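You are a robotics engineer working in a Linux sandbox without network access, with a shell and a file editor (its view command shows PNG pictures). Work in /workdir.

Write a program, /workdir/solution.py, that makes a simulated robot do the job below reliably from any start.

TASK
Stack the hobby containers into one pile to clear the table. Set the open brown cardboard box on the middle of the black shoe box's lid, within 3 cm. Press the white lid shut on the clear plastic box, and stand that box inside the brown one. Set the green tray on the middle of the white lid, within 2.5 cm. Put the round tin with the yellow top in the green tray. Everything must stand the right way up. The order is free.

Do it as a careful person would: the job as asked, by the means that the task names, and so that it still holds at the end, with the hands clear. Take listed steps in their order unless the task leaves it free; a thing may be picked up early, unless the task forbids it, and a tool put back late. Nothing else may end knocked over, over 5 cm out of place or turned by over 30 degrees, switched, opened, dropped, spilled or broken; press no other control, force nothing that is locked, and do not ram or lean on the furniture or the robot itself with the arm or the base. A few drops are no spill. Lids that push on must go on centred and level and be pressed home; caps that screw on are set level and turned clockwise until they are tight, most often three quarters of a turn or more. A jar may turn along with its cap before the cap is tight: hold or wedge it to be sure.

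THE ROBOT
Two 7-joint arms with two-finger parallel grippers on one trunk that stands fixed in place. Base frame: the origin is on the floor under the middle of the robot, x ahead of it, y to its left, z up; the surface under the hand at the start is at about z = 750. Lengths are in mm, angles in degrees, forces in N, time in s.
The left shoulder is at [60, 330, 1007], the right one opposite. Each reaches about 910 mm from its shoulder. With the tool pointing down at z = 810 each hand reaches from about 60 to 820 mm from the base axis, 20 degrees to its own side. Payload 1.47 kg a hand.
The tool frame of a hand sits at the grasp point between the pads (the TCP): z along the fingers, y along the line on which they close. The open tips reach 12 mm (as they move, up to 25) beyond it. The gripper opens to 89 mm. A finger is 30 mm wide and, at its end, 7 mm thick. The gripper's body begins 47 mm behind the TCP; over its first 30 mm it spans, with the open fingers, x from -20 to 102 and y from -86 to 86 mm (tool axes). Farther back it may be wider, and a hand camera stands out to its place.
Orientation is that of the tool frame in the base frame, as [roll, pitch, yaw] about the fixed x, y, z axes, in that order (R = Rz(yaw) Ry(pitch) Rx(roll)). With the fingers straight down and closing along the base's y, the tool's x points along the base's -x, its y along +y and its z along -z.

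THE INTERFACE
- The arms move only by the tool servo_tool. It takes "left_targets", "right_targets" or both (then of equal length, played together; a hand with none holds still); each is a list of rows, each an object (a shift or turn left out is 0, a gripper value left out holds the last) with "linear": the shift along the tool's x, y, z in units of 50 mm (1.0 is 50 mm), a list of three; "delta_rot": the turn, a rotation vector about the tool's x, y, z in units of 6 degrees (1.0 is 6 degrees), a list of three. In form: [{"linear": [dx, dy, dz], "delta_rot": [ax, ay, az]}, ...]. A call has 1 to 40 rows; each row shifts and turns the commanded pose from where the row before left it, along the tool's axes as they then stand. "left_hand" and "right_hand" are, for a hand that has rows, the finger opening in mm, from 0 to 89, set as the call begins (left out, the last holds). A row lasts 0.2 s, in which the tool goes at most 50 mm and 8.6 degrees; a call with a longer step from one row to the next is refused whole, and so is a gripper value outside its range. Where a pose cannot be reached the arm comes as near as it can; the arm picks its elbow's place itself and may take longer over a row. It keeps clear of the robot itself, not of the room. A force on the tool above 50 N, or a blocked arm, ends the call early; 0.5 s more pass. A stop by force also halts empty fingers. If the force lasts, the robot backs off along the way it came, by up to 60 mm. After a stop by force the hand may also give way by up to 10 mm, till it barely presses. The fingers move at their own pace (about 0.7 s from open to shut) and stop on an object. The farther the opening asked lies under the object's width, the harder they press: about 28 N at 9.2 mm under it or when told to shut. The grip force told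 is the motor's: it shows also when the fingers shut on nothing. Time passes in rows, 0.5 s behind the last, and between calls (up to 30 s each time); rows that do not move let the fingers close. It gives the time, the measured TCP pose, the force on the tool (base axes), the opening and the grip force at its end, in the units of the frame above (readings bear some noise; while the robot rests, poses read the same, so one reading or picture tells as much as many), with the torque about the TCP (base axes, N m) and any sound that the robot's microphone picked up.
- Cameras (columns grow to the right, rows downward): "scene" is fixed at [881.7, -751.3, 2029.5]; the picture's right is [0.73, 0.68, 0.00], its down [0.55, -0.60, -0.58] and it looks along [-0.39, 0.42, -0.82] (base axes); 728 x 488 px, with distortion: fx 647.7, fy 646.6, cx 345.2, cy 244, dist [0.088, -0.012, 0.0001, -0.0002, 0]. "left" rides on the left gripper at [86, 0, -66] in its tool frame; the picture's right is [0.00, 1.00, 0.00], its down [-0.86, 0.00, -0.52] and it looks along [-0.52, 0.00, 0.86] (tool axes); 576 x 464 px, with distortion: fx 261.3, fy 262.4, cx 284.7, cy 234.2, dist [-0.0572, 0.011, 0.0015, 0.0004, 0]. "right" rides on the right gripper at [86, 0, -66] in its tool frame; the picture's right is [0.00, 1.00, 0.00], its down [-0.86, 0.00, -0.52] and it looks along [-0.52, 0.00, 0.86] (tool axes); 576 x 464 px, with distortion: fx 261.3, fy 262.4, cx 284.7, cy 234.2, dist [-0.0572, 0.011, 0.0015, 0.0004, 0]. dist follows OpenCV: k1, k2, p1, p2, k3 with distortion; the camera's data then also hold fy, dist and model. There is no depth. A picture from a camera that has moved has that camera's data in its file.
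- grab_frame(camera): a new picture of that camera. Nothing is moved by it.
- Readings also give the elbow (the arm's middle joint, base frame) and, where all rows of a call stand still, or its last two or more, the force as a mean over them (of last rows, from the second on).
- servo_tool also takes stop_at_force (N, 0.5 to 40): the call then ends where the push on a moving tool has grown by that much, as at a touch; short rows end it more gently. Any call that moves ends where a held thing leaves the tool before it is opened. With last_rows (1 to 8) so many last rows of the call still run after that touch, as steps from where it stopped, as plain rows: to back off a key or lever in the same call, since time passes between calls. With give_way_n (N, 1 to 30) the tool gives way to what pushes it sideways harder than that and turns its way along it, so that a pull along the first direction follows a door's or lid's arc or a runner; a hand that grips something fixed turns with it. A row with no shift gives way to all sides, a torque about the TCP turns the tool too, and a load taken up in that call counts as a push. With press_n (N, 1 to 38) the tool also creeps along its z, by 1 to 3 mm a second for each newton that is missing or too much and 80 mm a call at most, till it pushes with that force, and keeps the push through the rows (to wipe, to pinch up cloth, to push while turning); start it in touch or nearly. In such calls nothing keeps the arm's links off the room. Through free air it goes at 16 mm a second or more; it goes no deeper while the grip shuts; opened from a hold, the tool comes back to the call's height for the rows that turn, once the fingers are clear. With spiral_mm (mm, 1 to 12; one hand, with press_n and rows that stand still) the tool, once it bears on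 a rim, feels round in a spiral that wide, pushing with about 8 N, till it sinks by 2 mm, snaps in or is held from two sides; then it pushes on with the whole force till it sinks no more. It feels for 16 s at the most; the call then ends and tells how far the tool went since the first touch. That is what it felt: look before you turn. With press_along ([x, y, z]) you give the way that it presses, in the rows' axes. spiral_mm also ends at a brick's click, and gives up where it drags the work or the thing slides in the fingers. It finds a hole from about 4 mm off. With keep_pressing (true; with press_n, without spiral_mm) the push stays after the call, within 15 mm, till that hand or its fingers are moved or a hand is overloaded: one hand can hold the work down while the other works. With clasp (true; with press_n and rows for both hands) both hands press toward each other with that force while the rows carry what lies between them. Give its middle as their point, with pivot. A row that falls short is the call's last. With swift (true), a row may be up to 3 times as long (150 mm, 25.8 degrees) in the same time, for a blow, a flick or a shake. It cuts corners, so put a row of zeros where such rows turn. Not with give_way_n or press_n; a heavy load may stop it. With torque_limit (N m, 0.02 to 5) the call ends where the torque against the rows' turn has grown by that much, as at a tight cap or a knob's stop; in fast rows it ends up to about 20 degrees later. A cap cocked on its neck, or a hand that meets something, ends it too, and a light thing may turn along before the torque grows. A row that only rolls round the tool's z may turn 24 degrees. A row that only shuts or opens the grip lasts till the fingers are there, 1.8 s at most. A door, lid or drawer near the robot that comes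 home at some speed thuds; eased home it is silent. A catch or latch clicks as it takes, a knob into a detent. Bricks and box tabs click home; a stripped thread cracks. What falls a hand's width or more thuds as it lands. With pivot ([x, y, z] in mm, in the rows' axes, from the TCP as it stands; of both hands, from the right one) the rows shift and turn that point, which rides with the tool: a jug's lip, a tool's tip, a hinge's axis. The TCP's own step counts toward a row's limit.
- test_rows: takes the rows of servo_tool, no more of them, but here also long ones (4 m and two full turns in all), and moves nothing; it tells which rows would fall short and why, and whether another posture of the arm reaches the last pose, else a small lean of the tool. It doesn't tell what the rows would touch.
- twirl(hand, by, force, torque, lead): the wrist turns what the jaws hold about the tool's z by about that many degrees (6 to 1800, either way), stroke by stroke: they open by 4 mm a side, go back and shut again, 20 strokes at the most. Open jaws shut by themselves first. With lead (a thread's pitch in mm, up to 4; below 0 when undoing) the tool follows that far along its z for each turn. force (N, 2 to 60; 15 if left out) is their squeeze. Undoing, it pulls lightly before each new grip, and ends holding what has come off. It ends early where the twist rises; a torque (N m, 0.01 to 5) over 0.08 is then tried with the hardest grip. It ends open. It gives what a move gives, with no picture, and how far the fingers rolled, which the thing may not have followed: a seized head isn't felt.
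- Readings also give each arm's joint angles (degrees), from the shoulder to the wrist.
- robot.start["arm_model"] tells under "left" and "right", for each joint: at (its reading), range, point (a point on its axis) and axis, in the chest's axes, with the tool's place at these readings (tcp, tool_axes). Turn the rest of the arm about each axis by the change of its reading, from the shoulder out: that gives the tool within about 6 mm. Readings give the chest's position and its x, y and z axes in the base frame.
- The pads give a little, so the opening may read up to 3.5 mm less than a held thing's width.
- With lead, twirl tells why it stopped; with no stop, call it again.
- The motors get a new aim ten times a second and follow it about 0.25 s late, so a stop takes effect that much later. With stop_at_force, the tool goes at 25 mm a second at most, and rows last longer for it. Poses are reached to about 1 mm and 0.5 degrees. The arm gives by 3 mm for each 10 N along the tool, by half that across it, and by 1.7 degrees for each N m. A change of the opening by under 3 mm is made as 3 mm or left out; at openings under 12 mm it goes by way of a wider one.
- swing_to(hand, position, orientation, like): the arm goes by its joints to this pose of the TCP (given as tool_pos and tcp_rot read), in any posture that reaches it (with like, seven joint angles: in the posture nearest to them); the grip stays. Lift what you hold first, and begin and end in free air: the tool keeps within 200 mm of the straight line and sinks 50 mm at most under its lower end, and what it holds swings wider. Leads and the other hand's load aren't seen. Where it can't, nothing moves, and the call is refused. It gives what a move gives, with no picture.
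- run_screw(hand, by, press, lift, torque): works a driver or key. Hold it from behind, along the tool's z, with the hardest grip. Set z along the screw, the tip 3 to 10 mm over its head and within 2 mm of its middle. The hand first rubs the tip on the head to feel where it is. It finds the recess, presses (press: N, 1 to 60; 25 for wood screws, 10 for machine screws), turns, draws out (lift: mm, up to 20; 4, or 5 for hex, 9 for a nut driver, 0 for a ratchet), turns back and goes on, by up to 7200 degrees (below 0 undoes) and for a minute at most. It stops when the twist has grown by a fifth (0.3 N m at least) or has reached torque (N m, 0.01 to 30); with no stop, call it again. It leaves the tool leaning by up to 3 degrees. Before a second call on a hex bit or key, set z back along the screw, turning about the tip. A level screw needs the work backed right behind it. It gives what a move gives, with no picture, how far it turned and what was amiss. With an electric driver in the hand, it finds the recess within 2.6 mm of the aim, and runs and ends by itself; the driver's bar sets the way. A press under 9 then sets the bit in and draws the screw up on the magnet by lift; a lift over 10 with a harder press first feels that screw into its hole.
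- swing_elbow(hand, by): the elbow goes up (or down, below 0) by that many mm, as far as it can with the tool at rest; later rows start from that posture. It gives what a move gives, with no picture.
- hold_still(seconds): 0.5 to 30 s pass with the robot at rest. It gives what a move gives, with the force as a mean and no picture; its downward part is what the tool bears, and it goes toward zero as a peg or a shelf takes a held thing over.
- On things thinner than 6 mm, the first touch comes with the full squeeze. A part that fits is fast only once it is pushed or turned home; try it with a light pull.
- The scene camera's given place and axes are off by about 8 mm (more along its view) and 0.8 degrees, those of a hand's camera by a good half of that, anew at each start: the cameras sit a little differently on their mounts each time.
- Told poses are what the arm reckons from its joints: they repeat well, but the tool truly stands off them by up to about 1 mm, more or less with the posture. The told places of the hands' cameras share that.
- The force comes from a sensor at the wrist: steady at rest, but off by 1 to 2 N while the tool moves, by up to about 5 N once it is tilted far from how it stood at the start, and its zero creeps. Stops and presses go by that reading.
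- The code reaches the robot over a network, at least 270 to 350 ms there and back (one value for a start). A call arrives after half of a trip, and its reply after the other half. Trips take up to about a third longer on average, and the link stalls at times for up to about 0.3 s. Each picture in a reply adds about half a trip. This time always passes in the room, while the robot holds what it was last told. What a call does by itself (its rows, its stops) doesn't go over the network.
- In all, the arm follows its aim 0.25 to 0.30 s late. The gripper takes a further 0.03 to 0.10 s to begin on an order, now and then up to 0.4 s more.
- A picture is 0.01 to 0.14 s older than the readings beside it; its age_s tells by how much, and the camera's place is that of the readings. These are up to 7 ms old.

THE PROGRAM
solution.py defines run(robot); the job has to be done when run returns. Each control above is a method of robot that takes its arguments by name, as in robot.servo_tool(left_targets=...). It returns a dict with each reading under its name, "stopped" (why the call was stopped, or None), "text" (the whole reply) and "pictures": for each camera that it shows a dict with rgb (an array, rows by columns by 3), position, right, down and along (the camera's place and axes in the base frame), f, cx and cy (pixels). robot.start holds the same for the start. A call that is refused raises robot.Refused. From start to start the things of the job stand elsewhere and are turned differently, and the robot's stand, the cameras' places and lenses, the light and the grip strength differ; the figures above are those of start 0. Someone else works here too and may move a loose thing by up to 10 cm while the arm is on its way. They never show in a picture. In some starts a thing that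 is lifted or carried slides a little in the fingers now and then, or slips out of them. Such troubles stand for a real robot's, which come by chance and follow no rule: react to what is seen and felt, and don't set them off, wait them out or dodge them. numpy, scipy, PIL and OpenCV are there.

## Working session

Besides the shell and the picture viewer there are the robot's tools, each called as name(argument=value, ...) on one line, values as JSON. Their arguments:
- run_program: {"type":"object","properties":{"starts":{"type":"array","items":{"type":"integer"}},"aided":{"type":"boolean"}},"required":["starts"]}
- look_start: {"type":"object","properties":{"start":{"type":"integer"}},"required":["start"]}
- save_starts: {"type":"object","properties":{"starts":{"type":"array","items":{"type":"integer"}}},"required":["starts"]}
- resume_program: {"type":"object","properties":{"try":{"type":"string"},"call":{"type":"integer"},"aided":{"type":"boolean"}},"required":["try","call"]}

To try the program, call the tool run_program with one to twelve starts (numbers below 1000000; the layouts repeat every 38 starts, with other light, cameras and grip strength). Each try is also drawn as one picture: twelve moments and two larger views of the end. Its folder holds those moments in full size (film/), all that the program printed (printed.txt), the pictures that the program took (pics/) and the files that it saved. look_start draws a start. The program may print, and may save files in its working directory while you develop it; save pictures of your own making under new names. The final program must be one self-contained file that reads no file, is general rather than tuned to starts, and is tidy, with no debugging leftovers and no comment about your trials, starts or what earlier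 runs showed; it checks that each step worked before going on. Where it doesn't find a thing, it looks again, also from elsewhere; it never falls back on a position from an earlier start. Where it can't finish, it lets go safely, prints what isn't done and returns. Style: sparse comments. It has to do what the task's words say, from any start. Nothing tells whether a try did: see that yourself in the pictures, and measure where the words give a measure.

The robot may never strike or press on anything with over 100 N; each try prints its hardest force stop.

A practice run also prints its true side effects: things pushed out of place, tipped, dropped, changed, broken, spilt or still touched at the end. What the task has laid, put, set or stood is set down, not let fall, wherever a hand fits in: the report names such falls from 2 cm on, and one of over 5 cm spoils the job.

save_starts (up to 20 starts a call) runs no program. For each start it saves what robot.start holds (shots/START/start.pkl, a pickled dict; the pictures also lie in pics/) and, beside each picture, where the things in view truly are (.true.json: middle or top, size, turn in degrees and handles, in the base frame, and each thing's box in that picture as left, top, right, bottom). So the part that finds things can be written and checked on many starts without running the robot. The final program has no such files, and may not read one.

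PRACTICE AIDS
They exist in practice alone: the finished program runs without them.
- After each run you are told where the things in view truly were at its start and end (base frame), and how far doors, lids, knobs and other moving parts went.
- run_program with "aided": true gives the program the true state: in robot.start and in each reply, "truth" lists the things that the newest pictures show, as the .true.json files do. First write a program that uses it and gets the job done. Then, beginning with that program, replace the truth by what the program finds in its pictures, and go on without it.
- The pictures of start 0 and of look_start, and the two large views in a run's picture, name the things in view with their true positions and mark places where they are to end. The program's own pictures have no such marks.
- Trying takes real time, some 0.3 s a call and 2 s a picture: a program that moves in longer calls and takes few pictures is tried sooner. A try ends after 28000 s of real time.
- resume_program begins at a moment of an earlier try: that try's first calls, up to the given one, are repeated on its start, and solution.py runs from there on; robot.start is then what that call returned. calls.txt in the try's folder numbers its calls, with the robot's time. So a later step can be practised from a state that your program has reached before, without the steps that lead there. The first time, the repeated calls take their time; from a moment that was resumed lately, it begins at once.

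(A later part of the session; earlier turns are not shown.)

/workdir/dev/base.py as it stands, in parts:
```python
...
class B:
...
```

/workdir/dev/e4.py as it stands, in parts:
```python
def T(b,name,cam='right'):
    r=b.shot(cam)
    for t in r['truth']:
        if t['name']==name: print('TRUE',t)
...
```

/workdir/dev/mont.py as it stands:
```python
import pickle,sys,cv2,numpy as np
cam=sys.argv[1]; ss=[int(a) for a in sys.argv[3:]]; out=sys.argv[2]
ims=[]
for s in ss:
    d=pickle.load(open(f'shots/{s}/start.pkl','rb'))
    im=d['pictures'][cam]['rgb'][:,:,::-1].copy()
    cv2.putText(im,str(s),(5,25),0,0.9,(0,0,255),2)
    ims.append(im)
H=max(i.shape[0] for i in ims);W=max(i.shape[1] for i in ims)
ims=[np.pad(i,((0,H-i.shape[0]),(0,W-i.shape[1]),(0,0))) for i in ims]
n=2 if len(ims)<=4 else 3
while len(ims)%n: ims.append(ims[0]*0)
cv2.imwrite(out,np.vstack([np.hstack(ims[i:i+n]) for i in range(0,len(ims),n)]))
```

run_program(starts=[0,1,2,3], aided=true)

```text
start 0: the program ran to its end; ended at 34 s after 12 calls; force stops 0; side effects: none; picture: runs/006_start0/film.png
truly, at the start (base frame, mm): kit box middle [369.0, 424.0, 768.0], turned 103.0 degrees; box lid middle [390.0, 50.0, 852.0], turned 0.0 degrees; lidded parts box middle [393.0, -473.0, 780.0], turned -141.0 degrees; kit box top [369.0, 424.0, 751.0], turned 103.0 degrees; parts tray middle [649.0, -155.0, 758.0], turned 0.0 degrees; lid middle [460.0, -180.0, 763.0], turned -90.0 degrees; tin of beeswax middle [478.0, 223.0, 762.0], turned -74.0 degrees; parts tray top [649.0, -155.0, 751.0], turned 0.0 degrees; shoe box middle [390.0, 50.0, 808.0], turned 0.0 degrees; plywood sheet middle [675.0, -335.0, 751.0], turned -8.0 degrees; hub disc middle [716.0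, -305.0, 751.0], turned -8.0 degrees; front bumper middle [593.0, 27.0, 751.0], turned -12.0 degrees; spoked wheel middle [654.0, -82.0, 751.0], turned 6.0 degrees; side panel middle [685.0, 140.0, 807.0], turned 18.0 degrees; rear bumper middle [617.0, 60.0, 751.0], turned -49.0 degrees; hub disc middle [636.0, 83.0, 751.0], turned -25.0 degrees
truly, at the end (base frame, mm): kit box middle [369.0, 424.0, 768.0], turned 103.0 degrees; box lid middle [390.0, 50.0, 852.0], turned 0.0 degrees; lidded parts box middle [393.0, -473.0, 780.0], turned -141.0 degrees; kit box top [369.0, 424.0, 751.0], turned 103.0 degrees; parts tray middle [649.0, -155.0, 758.0], turned 0.0 degrees; lid middle [430.0, -170.0, 763.0], turned -88.0 degrees; tin of beeswax middle [478.0, 223.0, 762.0], turned -74.0 degrees; parts tray top [649.0, -155.0, 751.0], turned 0.0 degrees; shoe box middle [390.0, 50.0, 808.0], turned 0.0 degrees; spoked wheel middle [654.0, -82.0, 751.0], turned 6.0 degrees; axle bar middle [633.0, -20.0, 751.0], turned -80.0 degrees; front bumper middle [593.0, 27.0, 751.0], turned -12.0 degrees; nose panel middle [662.0, -10.0, 751.0], turned -101.0 degrees; spoked wheel middle [703.0, -82.0, 751.0], turned 10.0 degrees; hub disc middle [644.0, 22.0, 751.0], turned -132.0 degrees; plywood sheet middle [675.0, -335.0, 751.0], turned -8.0 degrees
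go right [ 420 -270 1000] -> [419.9, -269.6, 999.5] [-179.8, 0.0, 89.9] F [0.1, 0.1, 0.2] M [-0.01, 0.02, 0.0] w 88.8 0.1 stop None [] t 3.1 2.74
go right [ 417. -180.  850.] -> [417.9, -180.9, 850.3] [-179.9, -3.2, 90.0] F [0.1, -0.4, 0.2] M [0.05, 0.02, 0.0] w 30.0 0.0 stop None [] t 5.1 1.7
go right [ 417. -180.  800.] -> [416.7, -179.2, 799.7] [180.0, -3.3, 90.1] F [-0.1, -0.1, 0.2] M [0.01, -0.01, 0.0] w 30.0 0.0 stop None [] t 6.7 1.61
go right [ 417. -180.  785.] -> [417.3, -179.7, 792.8] [180.0, -3.4, 90.0] F [0.4, -0.2, 0.5] M [0.01, 0.05, 0.0] w 30.0 0.4 stop stopped in row 9 (right hand): the force on the tool changed by as much as was asked; the commanded pose now lies on the row's line, as far along as the tool got [] t 9.4 2.6
12.0 [-0.6, -0.3, 3.1] [417.3, -179.7, 793.1]
TRUE {'name': 'lid', 'centre': [460.0, -181.0, 764.0], 'size': [170.0, 98.0, 17.0], 'yaw': -90.0, 'tilt': 3, 'foot_top_z': [750.0, 777.0]}
go right [ 417. -180.  805.] -> [416.4, -180.3, 804.6] [180.0, -3.3, 90.0] F [0.2, 0.1, -0.1] M [-0.01, 0.04, 0.0] w 12.0 27.6 stop None [] t 13.8 3.23
TRUE {'name': 'lid', 'centre': [459.0, -182.0, 775.0], 'size': [170.0, 98.0, 17.0], 'yaw': -90.0, 'tilt': 3, 'foot_top_z': [761.0, 788.0]}
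12.0 [0.05, -0.02, -0.19]
TRUE {'name': 'lid', 'centre': [460.0, -182.0, 775.0], 'size': [170.0, 98.0, 17.0], 'yaw': -90.0, 'tilt': 3, 'foot_top_z': [761.0, 788.0]}
go right [ 417. -180.  900.] -> [416.6, -179.7, 860.7] [179.9, -3.4, 90.0] F [0.0, 0.3, 0.0] M [-0.04, 0.0, 0.0] w 0.0 22.3 stop stopped in row 12 (right hand): the held thing left the tool; the commanded pose is now the measured one [] t 33.7 4.65
TRUE {'name': 'lid', 'centre': [430.0, -170.0, 763.0], 'size': [170.0, 98.0, 17.0], 'yaw': -88.0, 'tilt': 3, 'foot_top_z': [750.0, 777.0]}

start 1: the program ran to its end; ended at 101 s after 31 calls; force stops 0; side effects: none; picture: runs/006_start1/film.png
truly, at the start (base frame, mm): kit box middle [398.0, 286.0, 768.0], turned -22.0 degrees; box lid middle [440.0, 0.0, 852.0], turned 0.0 degrees; lidded parts box middle [365.0, -487.0, 780.0], turned -36.0 degrees; kit box top [398.0, 286.0, 751.0], turned -22.0 degrees; parts tray middle [764.0, -228.0, 758.0], turned 0.0 degrees; lid middle [510.0, -230.0, 763.0], turned -90.0 degrees; tin of beeswax middle [593.0, 167.0, 762.0], turned 99.0 degrees; parts tray top [764.0, -228.0, 751.0], turned 0.0 degrees; shoe box middle [440.0, 0.0, 808.0], turned 0.0 degrees; front bumper middle [643.0, -23.0, 751.0], turned -12.0 degrees; side panel middle [735.0, 90.0, 807.0], turned 18.0 degrees; rear bumper middle [667.0, 10.0, 751.0], turned -49.0 degrees; hub disc middle [686.0, 33.0, 751.0], turned -25.0 degrees; windscreen frame middle [735.0, 119.0, 789.0], turned 108.0 degrees; dashboard middle [716.0, 41.0, 751.0], turned -109.0 degrees; hub disc middle [694.0, -28.0, 751.0], turned -132.0 degrees
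truly, at the end (base frame, mm): kit box middle [398.0, 286.0, 768.0], turned -22.0 degrees; box lid middle [440.0, 0.0, 852.0], turned 0.0 degrees; lidded parts box middle [365.0, -487.0, 780.0], turned -36.0 degrees; kit box top [398.0, 286.0, 751.0], turned -22.0 degrees; parts tray middle [764.0, -228.0, 758.0], turned 0.0 degrees; lid middle [510.0, -230.0, 763.0], turned -90.0 degrees; tin of beeswax middle [593.0, 167.0, 762.0], turned 99.0 degrees; parts tray top [764.0, -228.0, 751.0], turned 0.0 degrees; shoe box middle [440.0, 0.0, 808.0], turned 0.0 degrees; front bumper middle [643.0, -23.0, 751.0], turned -12.0 degrees; side panel middle [735.0, 90.0, 807.0], turned 18.0 degrees; rear bumper middle [667.0, 10.0, 751.0], turned -49.0 degrees; hub disc middle [686.0, 33.0, 751.0], turned -25.0 degrees; windscreen frame middle [735.0, 119.0, 789.0], turned 108.0 degrees; dashboard middle [716.0, 41.0, 751.0], turned -109.0 degrees; hub disc middle [694.0, -28.0, 751.0], turned -132.0 degrees
5.] -> [414.0, -296.0, 1019.3] [180.0, 0.0, 114.7] F [-0.3, 0.2, 0.1] M [-0.03, -0.05, 0.0] w 0.0 22.8 stop None [] t 72.7 8.24
TRUE {'name': 'lid', 'centre': [510.0, -230.0, 763.0], 'size': [170.0, 98.0, 17.0], 'yaw': -90.0, 'tilt': 3, 'foot_top_z': [750.0, 777.0]}
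0.0 [-0.35, 0.07, 0.11]
TRUE {'name': 'lid', 'centre': [510.0, -230.0, 763.0], 'size': [170.0, 98.0, 17.0], 'yaw': -90.0, 'tilt': 3, 'foot_top_z': [750.0, 777.0]}
go right [ 467. -230.  900.] -> [414.0, -296.0, 1019.3] [180.0, 0.0, 114.7] F [-0.4, 0.1, 0.1] M [-0.01, -0.08, 0.0] w 0.0 22.7 stop None [] t 90.5 2.27
TRUE {'name': 'lid', 'centre': [510.0, -230.0, 763.0], 'size': [170.0, 98.0, 17.0], 'yaw': -90.0, 'tilt': 3, 'foot_top_z': [750.0, 777.0]}
go right [ 467. -230.  805.] -> [414.0, -296.0, 1019.3] [180.0, 0.0, 114.7] F [-0.4, 0.1, 0.1] M [-0.02, -0.06, 0.0] w 0.0 22.8 stop None [] t 92.0 2.44
go right [ 467. -230.  805.] -> [414.0, -296.0, 1019.3] [180.0, 0.0, 114.7] F [-0.4, 0.1, 0.1] M [-0.01, -0.07, 0.0] w 0.0 22.7 stop None [] t 93.0 1.83
go right [ 467. -230.  900.] -> [414.0, -296.0, 1019.3] [180.0, 0.0, 114.7] F [-0.4, 0.1, 0.0] M [-0.02, -0.06, 0.0] w 0.0 22.7 stop None [] t 94.0 1.56
TRUE {'name': 'lid', 'centre': [510.0, -230.0, 763.0], 'size': [170.0, 98.0, 17.0], 'yaw': -90.0, 'tilt': 3, 'foot_top_z': [750.0, 777.0]}
go right [ 467. -230.  805.] -> [414.0, -296.0, 1019.3] [180.0, 0.0, 114.7] F [-0.3, 0.0, 0.0] M [0.0, -0.06, 0.0] w 0.0 23.1 stop None [] t 95.5 1.42
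go right [ 467. -230.  900.] -> [414.0, -296.0, 1019.3] [180.0, 0.0, 114.7] F [-0.4, 0.1, 0.0] M [0.0, -0.06, 0.0] w 0.0 22.7 stop None [] t 96.5 1.35
TRUE {'name': 'lid', 'centre': [510.0, -230.0, 763.0], 'size': [170.0, 98.0, 17.0], 'yaw': -90.0, 'tilt': 3, 'foot_top_z': [750.0, 777.0]}
go right [ 467. -230.  805.] -> [414.0, -296.0, 1019.3] [180.0, 0.0, 114.7] F [-0.4, 0.1, 0.0] M [-0.01, -0.06, 0.01] w 0.0 22.9 stop None [] t 98.0 1.54
go right [ 467. -230.  900.] -> [414.0, -296.0, 1019.3] [180.0, 0.0, 114.7] F [-0.4, 0.1, 0.1] M [-0.02, -0.07, 0.0] w 0.0 22.7 stop None [] t 99.1 1.13
TRUE {'name': 'lid', 'centre': [510.0, -230.0, 763.0], 'size': [170.0, 98.0, 17.0], 'yaw': -90.0, 'tilt': 3, 'foot_top_z': [750.0, 777.0]}
go right [ 467. -230.  805.] -> [414.0, -296.0, 1019.3] [180.0, 0.0, 114.7] F [-0.3, 0.0, 0.1] M [-0.01, -0.04, 0.0] w 0.0 22.8 stop None [] t 100.6 1.45
TRUE {'name': 'lid', 'centre': [510.0, -230.0, 763.0], 'size': [170.0, 98.0, 17.0], 'yaw': -90.0, 'tilt': 3, 'foot_top_z': [750.0, 777.0]}

start 2: the program ran to its end; ended at 57 s after 23 calls; force stops 0; side effects: food box/cap is still touched; picture: runs/006_start2/film.png
truly, at the start (base frame, mm): kit box middle [410.0, 462.0, 768.0], turned -9.0 degrees; box lid middle [440.0, 100.0, 852.0], turned 0.0 degrees; lidded parts box middle [475.0, -411.0, 780.0], turned 120.0 degrees; kit box top [410.0, 462.0, 751.0], turned -9.0 degrees; parts tray middle [744.0, -150.0, 758.0], turned 0.0 degrees; lid middle [510.0, -130.0, 763.0], turned -90.0 degrees; tin of beeswax middle [588.0, 288.0, 762.0], turned -167.0 degrees; parts tray top [744.0, -150.0, 751.0], turned 0.0 degrees; shoe box middle [440.0, 100.0, 808.0], turned 0.0 degrees; front bumper middle [643.0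, 77.0, 751.0], turned -12.0 degrees; rear bumper middle [667.0, 110.0, 751.0], turned -49.0 degrees; side panel middle [735.0, 190.0, 807.0], turned 18.0 degrees; hub disc middle [686.0, 133.0, 751.0], turned -25.0 degrees; axle bar middle [683.0, 30.0, 751.0], turned -80.0 degrees; hub disc middle [694.0, 72.0, 751.0], turned -132.0 degrees; dashboard middle [716.0, 141.0, 751.0], turned -109.0 degrees
truly, at the end (base frame, mm): kit box middle [410.0, 462.0, 768.0], turned -9.0 degrees; box lid middle [440.0, 100.0, 852.0], turned 0.0 degrees; lidded parts box middle [475.0, -411.0, 780.0], turned 120.0 degrees; kit box top [410.0, 462.0, 751.0], turned -9.0 degrees; parts tray middle [744.0, -150.0, 758.0], turned 0.0 degrees; lid middle [509.0, -130.0, 774.0], turned -90.0 degrees; tin of beeswax middle [588.0, 288.0, 762.0], turned -167.0 degrees; parts tray top [744.0, -150.0, 751.0], turned 0.0 degrees; shoe box middle [440.0, 100.0, 808.0], turned 0.0 degrees; spoked wheel middle [704.0, -32.0, 751.0], turned 6.0 degrees; axle bar middle [683.0, 30.0, 751.0], turned -80.0 degrees; front bumper middle [643.0, 77.0, 751.0], turned -12.0 degrees; nose panel middle [712.0, 40.0, 751.0], turned -101.0 degrees; spoked wheel middle [753.0, -32.0, 751.0], turned 10.0 degrees; hub disc middle [694.0, 72.0, 751.0], turned -132.0 degrees; plywood sheet middle [725.0, -285.0, 751.0], turned -8.0 degrees
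d', 'centre': [510.0, -130.0, 764.0], 'size': [170.0, 98.0, 17.0], 'yaw': -90.0, 'tilt': 3, 'foot_top_z': [750.0, 777.0]}
go right [ 467. -130.  805.] -> [466.7, -129.6, 804.4] [-179.8, -3.1, 90.0] F [-0.1, -0.2, -0.2] M [0.03, 0.0, -0.01] w 12.0 28.4 stop None [] t 14.4 2.78
TRUE {'name': 'lid', 'centre': [510.0, -130.0, 775.0], 'size': [170.0, 98.0, 17.0], 'yaw': -90.0, 'tilt': 3, 'foot_top_z': [762.0, 787.0]}
12.0 [-0.04, -0.19, -0.33]
TRUE {'name': 'lid', 'centre': [510.0, -130.0, 774.0], 'size': [170.0, 98.0, 17.0], 'yaw': -90.0, 'tilt': 3, 'foot_top_z': [762.0, 787.0]}
go right [ 467. -130.  900.] -> [466.8, -130.2, 900.6] [-179.9, -3.1, 90.0] F [-0.1, -0.3, -0.2] M [0.05, 0.0, 0.0] w 12.0 27.9 stop None [] t 36.2 7.21
TRUE {'name': 'lid', 'centre': [510.0, -130.0, 871.0], 'size': [170.0, 98.0, 17.0], 'yaw': -90.0, 'tilt': 3, 'foot_top_z': [858.0, 884.0]}
go right [ 467. -130.  805.] -> [466.7, -130.0, 804.5] [179.9, -3.5, 90.0] F [0.3, -0.2, 0.2] M [0.04, 0.05, 0.01] w 12.0 27.9 stop None [] t 41.6 7.25
go right [ 467. -130.  900.] -> [467.2, -129.5, 899.3] [-179.6, -3.4, 90.0] F [-0.3, -0.1, -0.3] M [0.0, -0.04, -0.01] w 12.0 27.4 stop None [] t 44.5 4.35
TRUE {'name': 'lid', 'centre': [510.0, -130.0, 870.0], 'size': [170.0, 98.0, 17.0], 'yaw': -90.0, 'tilt': 3, 'foot_top_z': [856.0, 883.0]}
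go right [ 467. -130.  805.] -> [467.3, -130.0, 805.4] [180.0, -3.2, 90.0] F [0.0, -0.1, -0.1] M [0.02, 0.0, 0.01] w 12.0 28.4 stop None [] t 47.8 4.35
go right [ 467. -130.  900.] -> [465.5, -130.2, 900.2] [179.8, -3.3, 90.0] F [0.1, -0.1, -0.3] M [0.01, 0.05, 0.01] w 12.0 28.0 stop None [] t 49.7 2.96
TRUE {'name': 'lid', 'centre': [509.0, -131.0, 871.0], 'size': [170.0, 98.0, 17.0], 'yaw': -90.0, 'tilt': 3, 'foot_top_z': [857.0, 884.0]}
go right [ 467. -130.  805.] -> [467.8, -130.5, 804.4] [179.8, -3.3, 89.9] F [0.1, -0.2, 0.0] M [0.03, 0.02, 0.0] w 12.0 27.9 stop None [] t 52.2 3.29
go right [ 467. -130.  900.] -> [467.7, -130.1, 901.1] [179.8, -3.3, 89.9] F [0.1, -0.2, -0.1] M [0.03, 0.02, -0.01] w 12.0 27.7 stop None [] t 53.8 2.58
TRUE {'name': 'lid', 'centre': [511.0, -130.0, 871.0], 'size': [170.0, 98.0, 17.0], 'yaw': -90.0, 'tilt': 3, 'foot_top_z': [858.0, 884.0]}
go right [ 467. -130.  805.] -> [466.0, -129.5, 804.1] [-179.7, -3.6, 89.9] F [0.2, 0.1, 0.4] M [-0.02, 0.02, 0.0] w 12.0 27.8 stop None [] t 55.9 2.48
TRUE {'name': 'lid', 'centre': [509.0, -130.0, 774.0], 'size': [170.0, 98.0, 17.0], 'yaw': -90.0, 'tilt': 3, 'foot_top_z': [760.0, 787.0]}

start 3: the program ran to its end; ended at 57 s after 23 calls; force stops 0; side effects: food box/cap is still touched; picture: runs/006_start3/film.png
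truly, at the start (base frame, mm): kit box middle [332.0, 478.0, 768.0], turned 73.0 degrees; box lid middle [390.0, 50.0, 852.0], turned 0.0 degrees; lidded parts box middle [424.0, -516.0, 780.0], turned -44.0 degrees; kit box top [332.0, 478.0, 751.0], turned 73.0 degrees; parts tray middle [654.0, -208.0, 758.0], turned 0.0 degrees; lid middle [460.0, -180.0, 763.0], turned -90.0 degrees; tin of beeswax middle [499.0, 236.0, 762.0], turned 71.0 degrees; parts tray top [654.0, -208.0, 751.0], turned 0.0 degrees; shoe box middle [390.0, 50.0, 808.0], turned 0.0 degrees; front bumper middle [593.0, 27.0, 751.0], turned -12.0 degrees; rear bumper middle [617.0, 60.0, 751.0], turned -49.0 degrees; side panel middle [685.0, 140.0, 807.0], turned 18.0 degrees; hub disc middle [636.0, 83.0, 751.0], turned -25.0 degrees; plywood sheet middle [675.0, -335.0, 751.0], turned -8.0 degrees; hub disc middle [644.0, 22.0, 751.0], turned -132.0 degrees; windscreen frame middle [685.0, 168.0, 789.0], turned 108.0 degrees
truly, at the end (base frame, mm): kit box middle [332.0, 478.0, 768.0], turned 73.0 degrees; box lid middle [390.0, 50.0, 852.0], turned 0.0 degrees; lidded parts box middle [424.0, -516.0, 780.0], turned -44.0 degrees; kit box top [332.0, 478.0, 751.0], turned 73.0 degrees; parts tray middle [654.0, -208.0, 758.0], turned 0.0 degrees; lid middle [459.0, -179.0, 775.0], turned -90.0 degrees; tin of beeswax middle [499.0, 236.0, 762.0], turned 71.0 degrees; parts tray top [654.0, -208.0, 751.0], turned 0.0 degrees; shoe box middle [390.0, 50.0, 808.0], turned 0.0 degrees; spoked wheel middle [654.0, -82.0, 751.0], turned 6.0 degrees; axle bar middle [633.0, -20.0, 751.0], turned -80.0 degrees; front bumper middle [593.0, 27.0, 751.0], turned -12.0 degrees; nose panel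 middle [662.0, -10.0, 751.0], turned -101.0 degrees; spoked wheel middle [703.0, -82.0, 751.0], turned 10.0 degrees; hub disc middle [644.0, 22.0, 751.0], turned -132.0 degrees; plywood sheet middle [675.0, -335.0, 751.0], turned -8.0 degrees
: 'lid', 'centre': [462.0, -180.0, 764.0], 'size': [170.0, 98.0, 17.0], 'yaw': -91.0, 'tilt': 3, 'foot_top_z': [750.0, 777.0]}
go right [ 417. -180.  805.] -> [416.6, -179.0, 804.5] [-179.9, -3.2, 90.2] F [0.3, -0.3, -0.4] M [0.04, 0.06, 0.01] w 12.2 27.6 stop None [] t 14.7 3.21
TRUE {'name': 'lid', 'centre': [460.0, -179.0, 775.0], 'size': [170.0, 98.0, 17.0], 'yaw': -90.0, 'tilt': 3, 'foot_top_z': [762.0, 788.0]}
12.2 [0.35, -0.16, -0.18]
TRUE {'name': 'lid', 'centre': [460.0, -179.0, 775.0], 'size': [170.0, 98.0, 17.0], 'yaw': -90.0, 'tilt': 3, 'foot_top_z': [762.0, 788.0]}
go right [ 417. -180.  900.] -> [417.3, -180.6, 901.0] [-180.0, -3.2, 90.2] F [-0.1, -0.1, -0.2] M [0.0, 0.0, 0.0] w 12.2 28.0 stop None [] t 36.5 7.39
TRUE {'name': 'lid', 'centre': [461.0, -180.0, 871.0], 'size': [170.0, 98.0, 17.0], 'yaw': -90.0, 'tilt': 3, 'foot_top_z': [858.0, 885.0]}
go right [ 417. -180.  805.] -> [417.3, -179.5, 804.6] [179.9, -3.5, 89.7] F [0.1, 0.4, -0.2] M [-0.05, 0.02, 0.01] w 12.2 27.6 stop None [] t 41.9 7.04
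go right [ 417. -180.  900.] -> [417.1, -179.5, 900.5] [180.0, -3.2, 90.2] F [0.2, 0.1, -0.7] M [-0.02, 0.04, 0.01] w 12.2 28.0 stop None [] t 44.8 4.6
TRUE {'name': 'lid', 'centre': [461.0, -179.0, 870.0], 'size': [170.0, 98.0, 17.0], 'yaw': -90.0, 'tilt': 3, 'foot_top_z': [857.0, 883.0]}
go right [ 417. -180.  805.] -> [416.8, -180.8, 804.7] [-179.9, -3.1, 90.2] F [0.0, 0.3, -0.1] M [-0.05, 0.01, 0.01] w 12.2 28.0 stop None [] t 48.2 4.21
go right [ 417. -180.  900.] -> [417.5, -180.7, 900.3] [-179.9, -3.6, 89.7] F [0.1, -0.1, -0.6] M [0.01, 0.02, 0.0] w 12.2 27.6 stop None [] t 50.2 3.11
TRUE {'name': 'lid', 'centre': [460.0, -180.0, 870.0], 'size': [170.0, 98.0, 17.0], 'yaw': -91.0, 'tilt': 3, 'foot_top_z': [856.0, 884.0]}
go right [ 417. -180.  805.] -> [416.6, -180.0, 804.5] [179.6, -3.2, 90.3] F [0.5, -0.1, -0.5] M [0.0, 0.09, 0.01] w 12.2 28.4 stop None [] t 52.6 3.11
go right [ 417. -180.  900.] -> [418.2, -180.0, 900.3] [179.9, -3.3, 89.7] F [0.0, 0.0, -0.7] M [-0.01, 0.01, 0.0] w 12.2 28.0 stop None [] t 54.1 2.23
TRUE {'name': 'lid', 'centre': [461.0, -179.0, 870.0], 'size': [170.0, 98.0, 17.0], 'yaw': -90.0, 'tilt': 3, 'foot_top_z': [857.0, 884.0]}
go right [ 417. -180.  805.] -> [415.9, -180.1, 804.4] [-179.7, -3.3, 89.8] F [-0.1, -0.1, 0.0] M [0.01, 0.0, 0.0] w 12.2 28.3 stop None [] t 56.1 2.28
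TRUE {'name': 'lid', 'centre': [459.0, -179.0, 775.0], 'size': [170.0, 98.0, 17.0], 'yaw': -90.0, 'tilt': 3, 'foot_top_z': [761.0, 788.0]}
```

```bash
cd /workdir && head -4 runs/006_start1/printed.txt | cut -c1-260; python3 - <<'E'
import pickle
for s in range(0,38):
    d=pickle.load(open(f'shots/{s}/start.pkl','rb'))
    p=d['pictures']
    if s<14: print(s,d['left_joint angles'],d['right_joint angles'])
import numpy as np
from scipy.spatial.transform import Rotation as Rot
np.set_printoptions(precision=3,suppress=True,linewidth=200)
for s in range(0,12):
    d=pickle.load(open(f'shots/{s}/start.pkl','rb'))
    for h in ('left','right'):
        p=d['pictures'][h]; R=Rot.from_euler('xyz',d[h+'_tcp_rot'],degrees=True).as_matrix()
        print(s,h,R.T@(p['position']-d[h+'_tool_pos']),R.T@p['along'],p['f'],p['cx'],p['cy'],p['rgb'].shape,p['dist'][:2])
print([ (pickle.load(open(f'shots/{s}/start.pkl','rb'))['pictures']['scene']['rgb'].shape) for s in range(0,38,4)])
E
```

```text
go right [ 420 -270 1000] -> [414.7, -296.6, 1018.6] [180.0, 0.0, 114.6] F [-0.5, -0.1, 0.4] M [0.02, -0.07, 0.01] w 88.8 0.2 stop None [] t 2.9 2.69
go right [ 467. -230.  850.] -> [414.0, -296.0, 1019.3] [180.0, -0.1, 114.7] F [-0.4, 0.1, 0.0] M [-0.01, -0.06, 0.0] w 29.5 0.1 stop None [] t 3.9 0.93
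go right [ 467. -230.  800.] -> [414.0, -296.0, 1019.3] [180.0, -0.1, 114.7] F [-0.4, 0.0, 0.0] M [-0.01, -0.06, 0.0] w 29.5 0.1 stop None [] t 4.9 0.92
go right [ 467. -230.  785.] -> [414.0, -296.0, 1019.3] [180.0, 0.0, 114.7] F [-0.4, 0.0, 0.0] M [-0.01, -0.07, 0.0] w 29.5 0.0 stop None [] t 13.8 7.5
0 [36.0, -12.6, 1.6, 105.2, 0.3, 87.4, -142.6] [83.5, -43.4, -52.0, 120.3, -32.8, 89.9, -139.3]
1 [27.9, -2.0, 4.4, 108.5, 0.1, 73.4, -147.8] [-57.8, -36.7, 37.2, 124.5, 21.1, 86.2, 152.1]
2 [27.4, -6.3, 2.1, 110.0, 0.3, 76.0, -150.6] [78.9, -34.2, -43.8, 116.4, -22.9, 89.7, -139.5]
3 [50.2, -17.5, -12.4, 116.4, -3.7, 80.8, -141.0] [85.1, -42.2, -50.4, 117.7, -31.2, 92.1, -138.1]
4 [54.1, -10.1, -24.3, 111.3, -4.2, 77.9, -149.0] [87.1, -40.2, -64.1, 118.6, -35.8, 83.2, -145.6]
5 [36.5, -12.5, 1.5, 110.4, 0.4, 82.1, -142.0] [90.6, -33.2, -71.8, 108.8, -31.6, 83.9, -154.1]
6 [33.1, -7.3, 7.7, 103.0, 1.0, 84.2, -139.3] [71.4, -46.2, -39.9, 126.8, -27.7, 91.5, -139.6]
7 [34.3, -10.5, 5.0, 112.8, 0.9, 77.5, -141.0] [75.4, -40.5, -44.5, 128.0, -27.3, 84.0, -138.3]
8 [33.5, -8.6, 6.9, 109.6, 0.9, 79.0, -139.9] [78.1, -35.9, -43.7, 118.8, -23.9, 88.9, -139.1]
9 [25.3, 4.3, 11.3, 106.6, -0.9, 69.2, -143.1] [-74.9, -29.6, 43.6, 109.9, 19.9, 92.2, 145.6]
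10 [63.1, -25.9, -23.8, 115.3, -10.2, 88.7, -138.3] [62.0, -27.1, -23.5, 118.3, -10.5, 86.9, -138.6]
11 [27.3, 4.0, 9.1, 107.0, -0.7, 69.0, -143.4] [75.1, -46.9, -38.9, 119.6, -27.6, 98.8, -138.5]
12 [29.1, -0.4, 4.2, 108.3, 0.0, 72.1, -146.7] [76.9, -48.0, -52.3, 122.3, -36.0, 91.4, -145.1]
13 [13.0, 4.7, 16.4, 100.1, -1.5, 75.3, -150.2] [86.1, -46.4, -52.1, 118.5, -34.9, 93.7, -137.7]
0 left [ 86.9   0.5 -65.2] [-0.518  0.002  0.856] 261.3 284.7 234.2 (464, 576, 3) [-0.057  0.011]
0 right [ 86.7  -0.5 -66.8] [-0.517  0.001  0.856] 261.3 284.7 234.2 (464, 576, 3) [-0.057  0.011]
1 left [ 85.886  -0.15  -65.45 ] [-0.517 -0.     0.856] 261.3 284.7 234.2 (464, 576, 3) [-0.057  0.011]
1 right [ 86.768   0.484 -66.604] [-0.517 -0.001  0.856] 261.3 284.7 234.2 (464, 576, 3) [-0.057  0.011]
2 left [ 86.973  -0.679 -64.902] [-0.517  0.001  0.856] 261.3 284.7 234.2 (464, 576, 3) [-0.057  0.011]
2 right [ 85.599   0.449 -67.1  ] [-0.517 -0.001  0.856] 261.3 284.7 234.2 (464, 576, 3) [-0.057  0.011]
3 left [ 86.4  -0.7 -64.8] [-0.515 -0.002  0.857] 261.3 284.7 234.2 (464, 576, 3) [-0.057  0.011]
3 right [ 86.099   0.734 -66.901] [-0.516 -0.001  0.857] 261.3 284.7 234.2 (464, 576, 3) [-0.057  0.011]
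4 left [ 86.5   0.4 -65.3] [-0.518 -0.001  0.856] 261.3 284.7 234.2 (464, 576, 3) [-0.057  0.011]
4 right [ 86.699  -0.651 -66.7  ] [-0.519 -0.001  0.855] 261.3 284.7 234.2 (464, 576, 3) [-0.057  0.011]
5 left [ 85.812   0.637 -64.652] [-0.517  0.001  0.856] 261.3 284.7 234.2 (464, 576, 3) [-0.057  0.011]
5 right [ 87.4     0.183 -67.1  ] [-0.517 -0.     0.856] 261.3 284.7 234.2 (464, 576, 3) [-0.057  0.011]
6 left [ 86.2   0.5 -64.6] [-0.518  0.001  0.855] 261.3 284.7 234.2 (464, 576, 3) [-0.057  0.011]
6 right [ 87.283  -0.7   -67.152] [-0.518  0.001  0.856] 261.3 284.7 234.2 (464, 576, 3) [-0.057  0.011]
7 left [ 86.6  -0.4 -65.1] [-0.518 -0.002  0.856] 261.3 284.7 234.2 (464, 576, 3) [-0.057  0.011]
7 right [ 85.901   0.65  -66.7  ] [-0.518 -0.001  0.856] 261.3 284.7 234.2 (464, 576, 3) [-0.057  0.011]
8 left [ 86.299  -0.738 -64.701] [-0.518  0.002  0.855] 261.3 284.7 234.2 (464, 576, 3) [-0.057  0.011]
8 right [ 86.185   0.849 -66.851] [-0.517  0.001  0.856] 261.3 284.7 234.2 (464, 576, 3) [-0.057  0.011]
9 left [ 86.9  -0.5 -64.8] [-0.517 -0.002  0.856] 261.3 284.7 234.2 (464, 576, 3) [-0.057  0.011]
9 right [ 85.9   0.7 -67. ] [-0.517 -0.002  0.856] 261.3 284.7 234.2 (464, 576, 3) [-0.057  0.011]
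10 left [ 86.4   0.5 -65.1] [-0.517  0.002  0.856] 261.3 284.7 234.2 (464, 576, 3) [-0.057  0.011]
10 right [ 87.1  -0.2 -66.9] [-0.516  0.001  0.856] 261.3 284.7 234.2 (464, 576, 3) [-0.057  0.011]
11 left [ 86.9   0.4 -65. ] [-0.517  0.     0.856] 261.3 284.7 234.2 (464, 576, 3) [-0.057  0.011]
11 right [ 86.283  -0.983 -67.153] [-0.517  0.002  0.856] 261.3 284.7 234.2 (464, 576, 3) [-0.057  0.011]
[(488, 728, 3), (488, 728, 3), (488, 728, 3), (488, 728, 3), (488, 728, 3), (488, 728, 3), (488, 728, 3), (488, 728, 3), (488, 728, 3), (488, 728, 3)]
```

View /workdir/runs/006_start1/film.png

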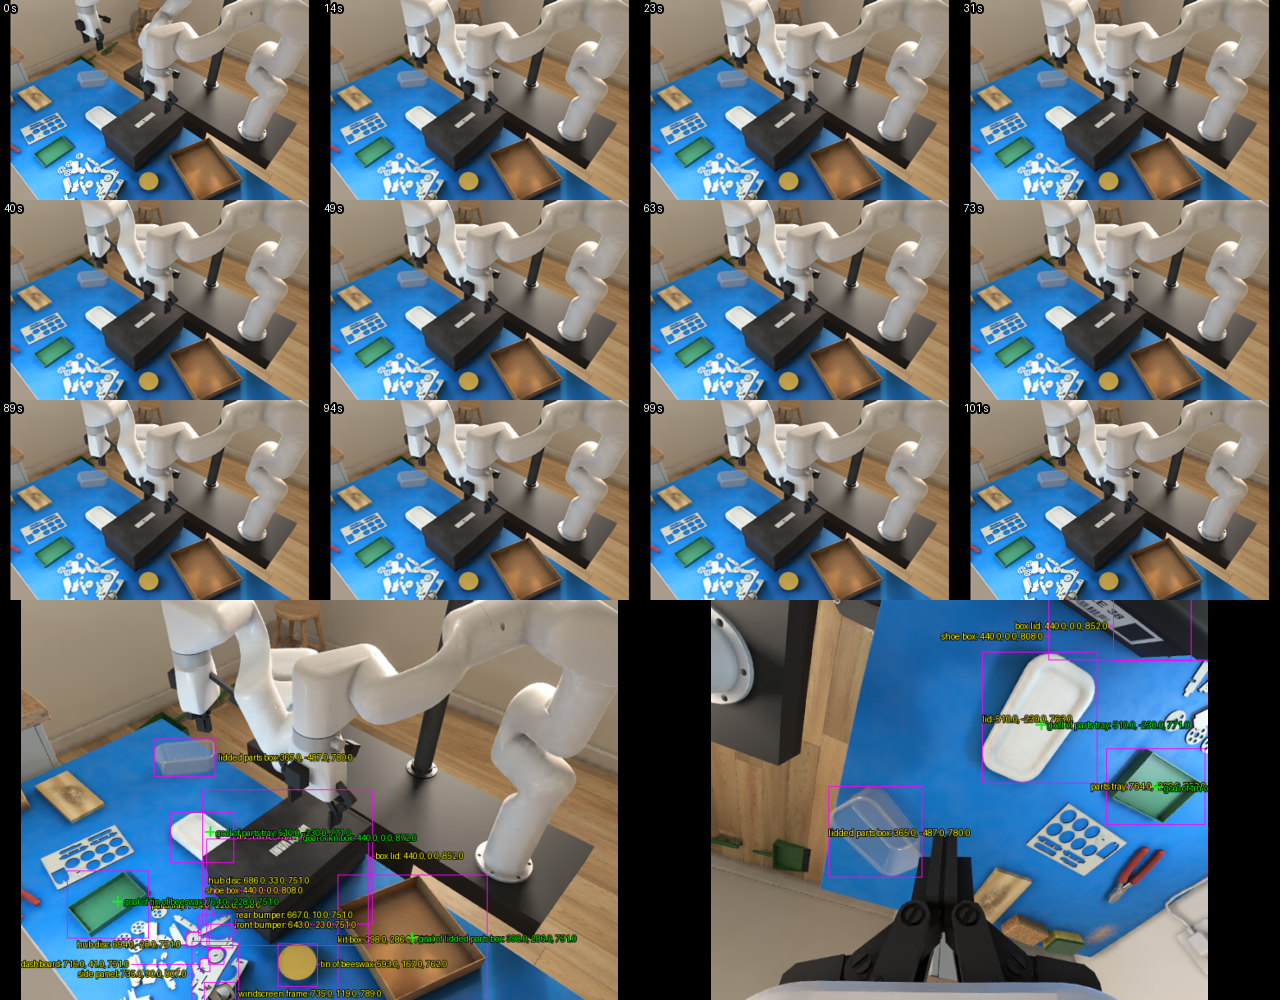

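```bash
cd /workdir && python3 dev/mont.py scene dev/m1.png 7 10 12 13 17 19
```

```text
(no output)
```

View /workdir/dev/m1.png

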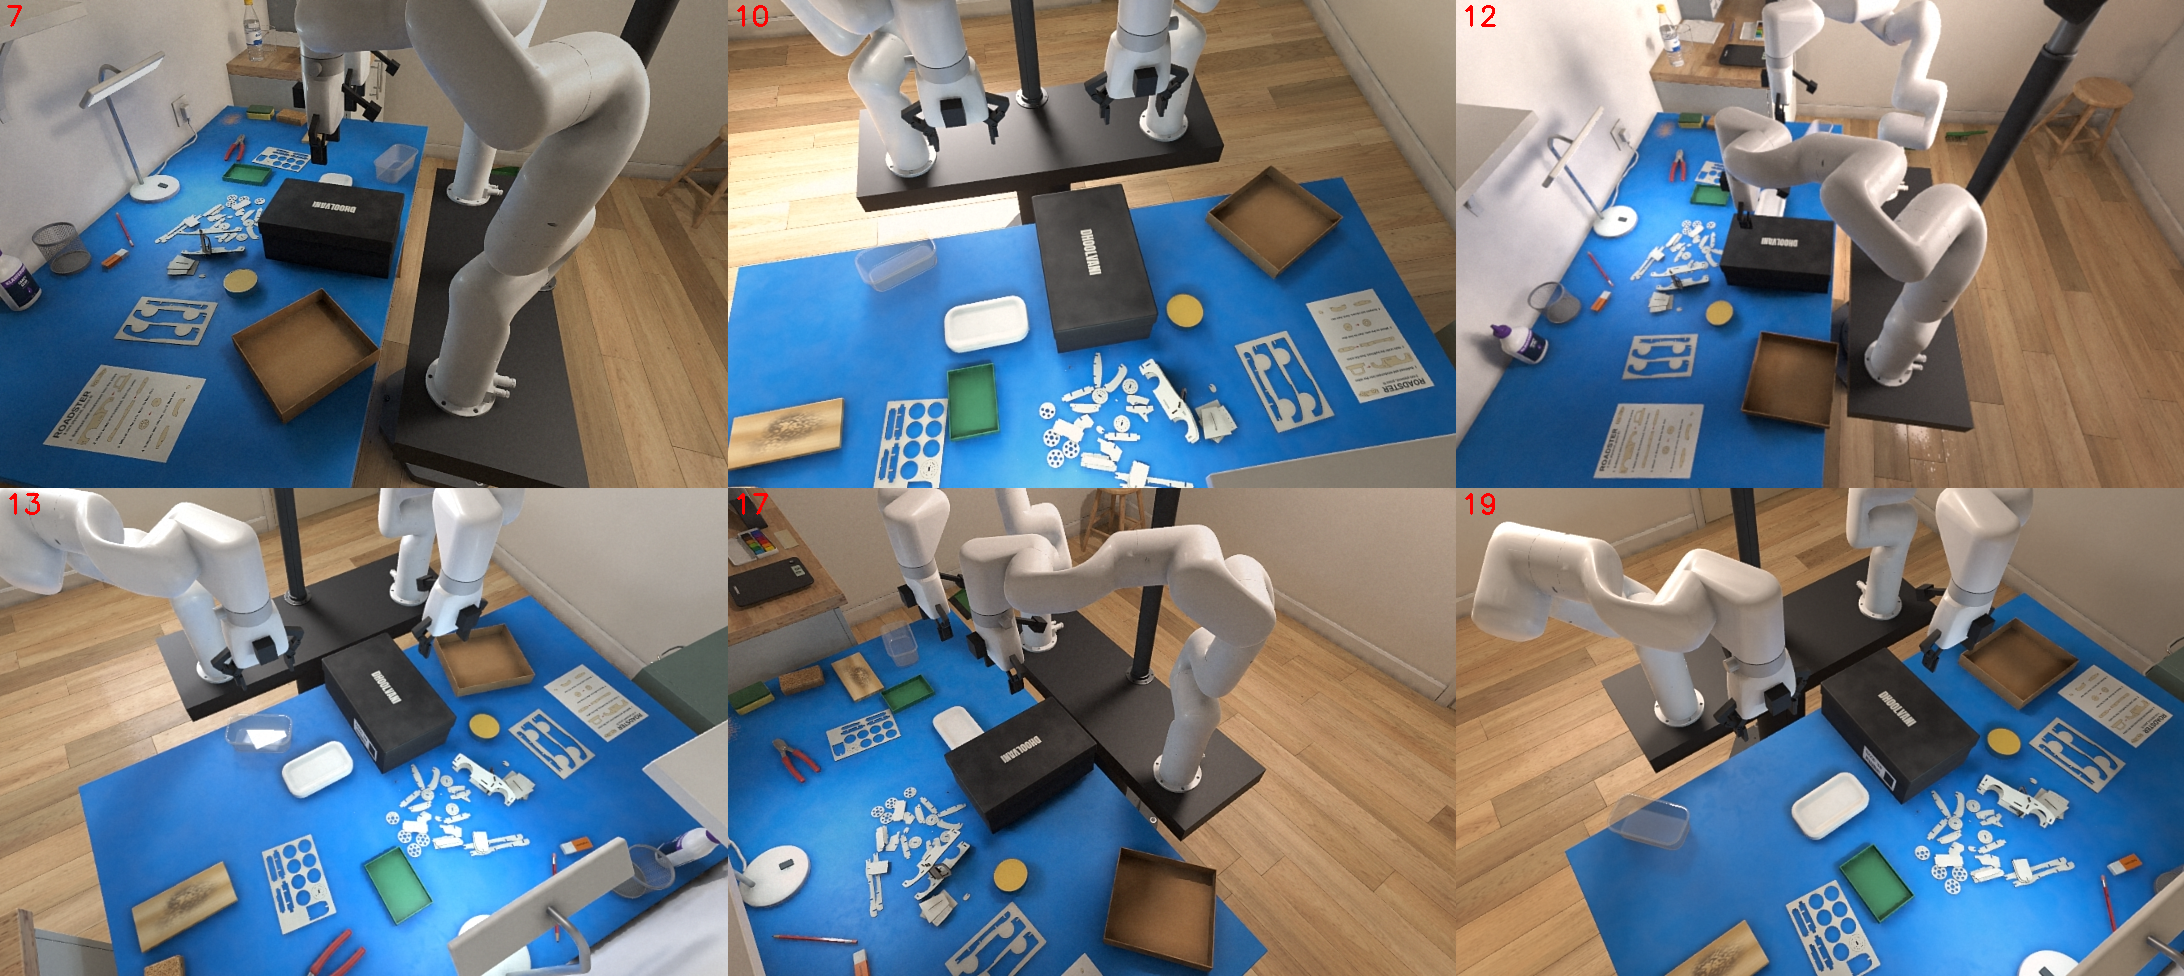

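```bash
cd /workdir && cat > dev/util.py <<'E'
import pickle,json,numpy as np,cv2
def start(s): return pickle.load(open(f'/workdir/shots/{s}/start.pkl','rb'))
def truth(s):
    T={}
    for c in ['scene','left','right']:
        for t in json.load(open(f'/workdir/shots/{s}/pics/000_{c}.true.json'))['things']:
            if 'centre' in t: T[t['name']]=t
    return T
def ray(p,uv):
    K=np.array([[p['f'],0,p['cx']],[0,p['fy'],p['cy']],[0,0,1]])
    x=cv2.undistortPoints(np.array([[uv]],float),K,p['dist'])[0,0]
    d=x[0]*p['right']+x[1]*p['down']+p['along']; return np.array(p['position']),d/np.linalg.norm(d)
def tri(rs):
    A=sum(np.eye(3)-np.outer(d,d) for o,d in rs); b=sum((np.eye(3)-np.outer(d,d))@o for o,d in rs)
    X=np.linalg.solve(A,b); return X,[round(float(np.linalg.norm(np.cross(X-o,d))),1) for o,d in rs]
E
python3 - <<'E'
import sys; sys.path.insert(0,'dev')
from util import *
def rr(s,uv):
    o,d=ray(start(s)['pictures']['scene'],uv); c=np.array(truth(s)['shoe box']['centre']); c[2]=0
    return o-c,d
print(tri([rr(7,(85,97)),rr(12,(93,182)),rr(13,(628,366))]))
print(tri([rr(7,(157,53)),rr(12,(143,108)),rr(13,(455,468))]))
print('base',tri([rr(7,(155,186)),rr(12,(158,220)),rr(17,(44,390))]))
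for s,uv in ((10,(10,268)),(10,(612,178)),(13,(80,300)),(7,(427,126))):
    o,d=rr(s,uv); print('corner',o+d*(750-o[2])/d[2])
E
cat > dev/e5.py <<'E'
import io,contextlib
def run(robot):
    b=B(robot)
    f=open('log.txt','w')
    def show(tag,r,h='right'): print(tag,r['time_s'],r[h+'_tool_pos'],r[h+'_tcp_rot'],r[h+'_joint angles'],r['stopped'],file=f)
    r=robot.swing_to(hand='right',position=[400,-330,1050],orientation=[180,0,0],like=[0,-20,0,110,0,90,0]); show('swing',r)
    print(r['text'],file=f)
    r=robot.swing_to(hand='left',position=[400,330,1050],orientation=[180,0,0],like=[0,-20,0,110,0,90,0]); show('swing',r,'left')
    Z={'linear':[0,0,0]}
    for i in range(2): show('null',robot.servo_tool(right_targets=[Z]))
    for k in range(4):
        show('x+100',robot.servo_tool(right_targets=[{'linear':[.5,0,0]}]*4))
        show('null',robot.servo_tool(right_targets=[Z]))
        show('x-100',robot.servo_tool(right_targets=[{'linear':[-.5,0,0]}]*4))
    for k in range(8):
        show('y+0.5',robot.servo_tool(right_targets=[{'linear':[0,.01,0]}]))
    for k in range(4):
        show('z+2',robot.servo_tool(right_targets=[{'linear':[0,0,.04]}]))
    r=robot.test_rows(right_targets=[{'linear':[2,0,4]},{'linear':[6,0,0]}]); print(r,file=f)
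    r=robot.test_rows(right_targets=[{'linear':[2,0,4]}]); print(r,file=f)
E
cat dev/base.py dev/e5.py > solution.py
```

```text
(array([ 555.96035713,   39.15274038, 1079.01059692]), [23.8, 24.5, 0.8])
(array([ 551.14094261, -245.90134712, 1091.70474991]), [34.4, 26.7, 7.8])
base (array([586.18802777, -96.98868531, 763.74616218]), [25.7, 23.3, 3.3])
corner [-156.6251173  -729.46921549  750.        ]
corner [-160.12213977  654.53321288  750.        ]
corner [-158.59568499 -728.08170908  750.        ]
corner [-124.53020801 -723.82417924  750.        ]
```

run_program(starts=[1])

```text
start 1: the program ran to its end; ended at 40 s after 30 calls; force stops 0; side effects: none; picture: runs/007_start1/film.png
truly, at the start (base frame, mm): kit box middle [398.0, 286.0, 768.0], turned -22.0 degrees; box lid middle [440.0, 0.0, 852.0], turned 0.0 degrees; lidded parts box middle [365.0, -487.0, 780.0], turned -36.0 degrees; kit box top [398.0, 286.0, 751.0], turned -22.0 degrees; parts tray middle [764.0, -228.0, 758.0], turned 0.0 degrees; lid middle [510.0, -230.0, 763.0], turned -90.0 degrees; tin of beeswax middle [593.0, 167.0, 762.0], turned 99.0 degrees; parts tray top [764.0, -228.0, 751.0], turned 0.0 degrees; shoe box middle [440.0, 0.0, 808.0], turned 0.0 degrees; front bumper middle [643.0, -23.0, 751.0], turned -12.0 degrees; side panel middle [735.0, 90.0, 807.0], turned 18.0 degrees; rear bumper middle [667.0, 10.0, 751.0], turned -49.0 degrees; hub disc middle [686.0, 33.0, 751.0], turned -25.0 degrees; windscreen frame middle [735.0, 119.0, 789.0], turned 108.0 degrees; dashboard middle [716.0, 41.0, 751.0], turned -109.0 degrees; hub disc middle [694.0, -28.0, 751.0], turned -132.0 degrees
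truly, at the end (base frame, mm): kit box middle [398.0, 286.0, 768.0], turned -22.0 degrees; box lid middle [440.0, 0.0, 852.0], turned 0.0 degrees; lidded parts box middle [365.0, -487.0, 780.0], turned -36.0 degrees; kit box top [398.0, 286.0, 751.0], turned -22.0 degrees; parts tray middle [764.0, -228.0, 758.0], turned 0.0 degrees; lid middle [510.0, -230.0, 763.0], turned -90.0 degrees; tin of beeswax middle [593.0, 167.0, 762.0], turned 99.0 degrees; parts tray top [764.0, -228.0, 751.0], turned 0.0 degrees; shoe box middle [440.0, 0.0, 808.0], turned 0.0 degrees; spent plywood sheet middle [720.0, 325.0, 751.0], turned 7.0 degrees; plywood sheet middle [725.0, -385.0, 751.0], turned -8.0 degrees; instruction sheet middle [675.0, 515.0, 750.0], its own corners [[565.0, 581.0, 750.0], [575.0, 434.0, 751.0], [785.0, 449.0, 750.0], [775.0, 596.0, 750.0]], 100% lying open
```

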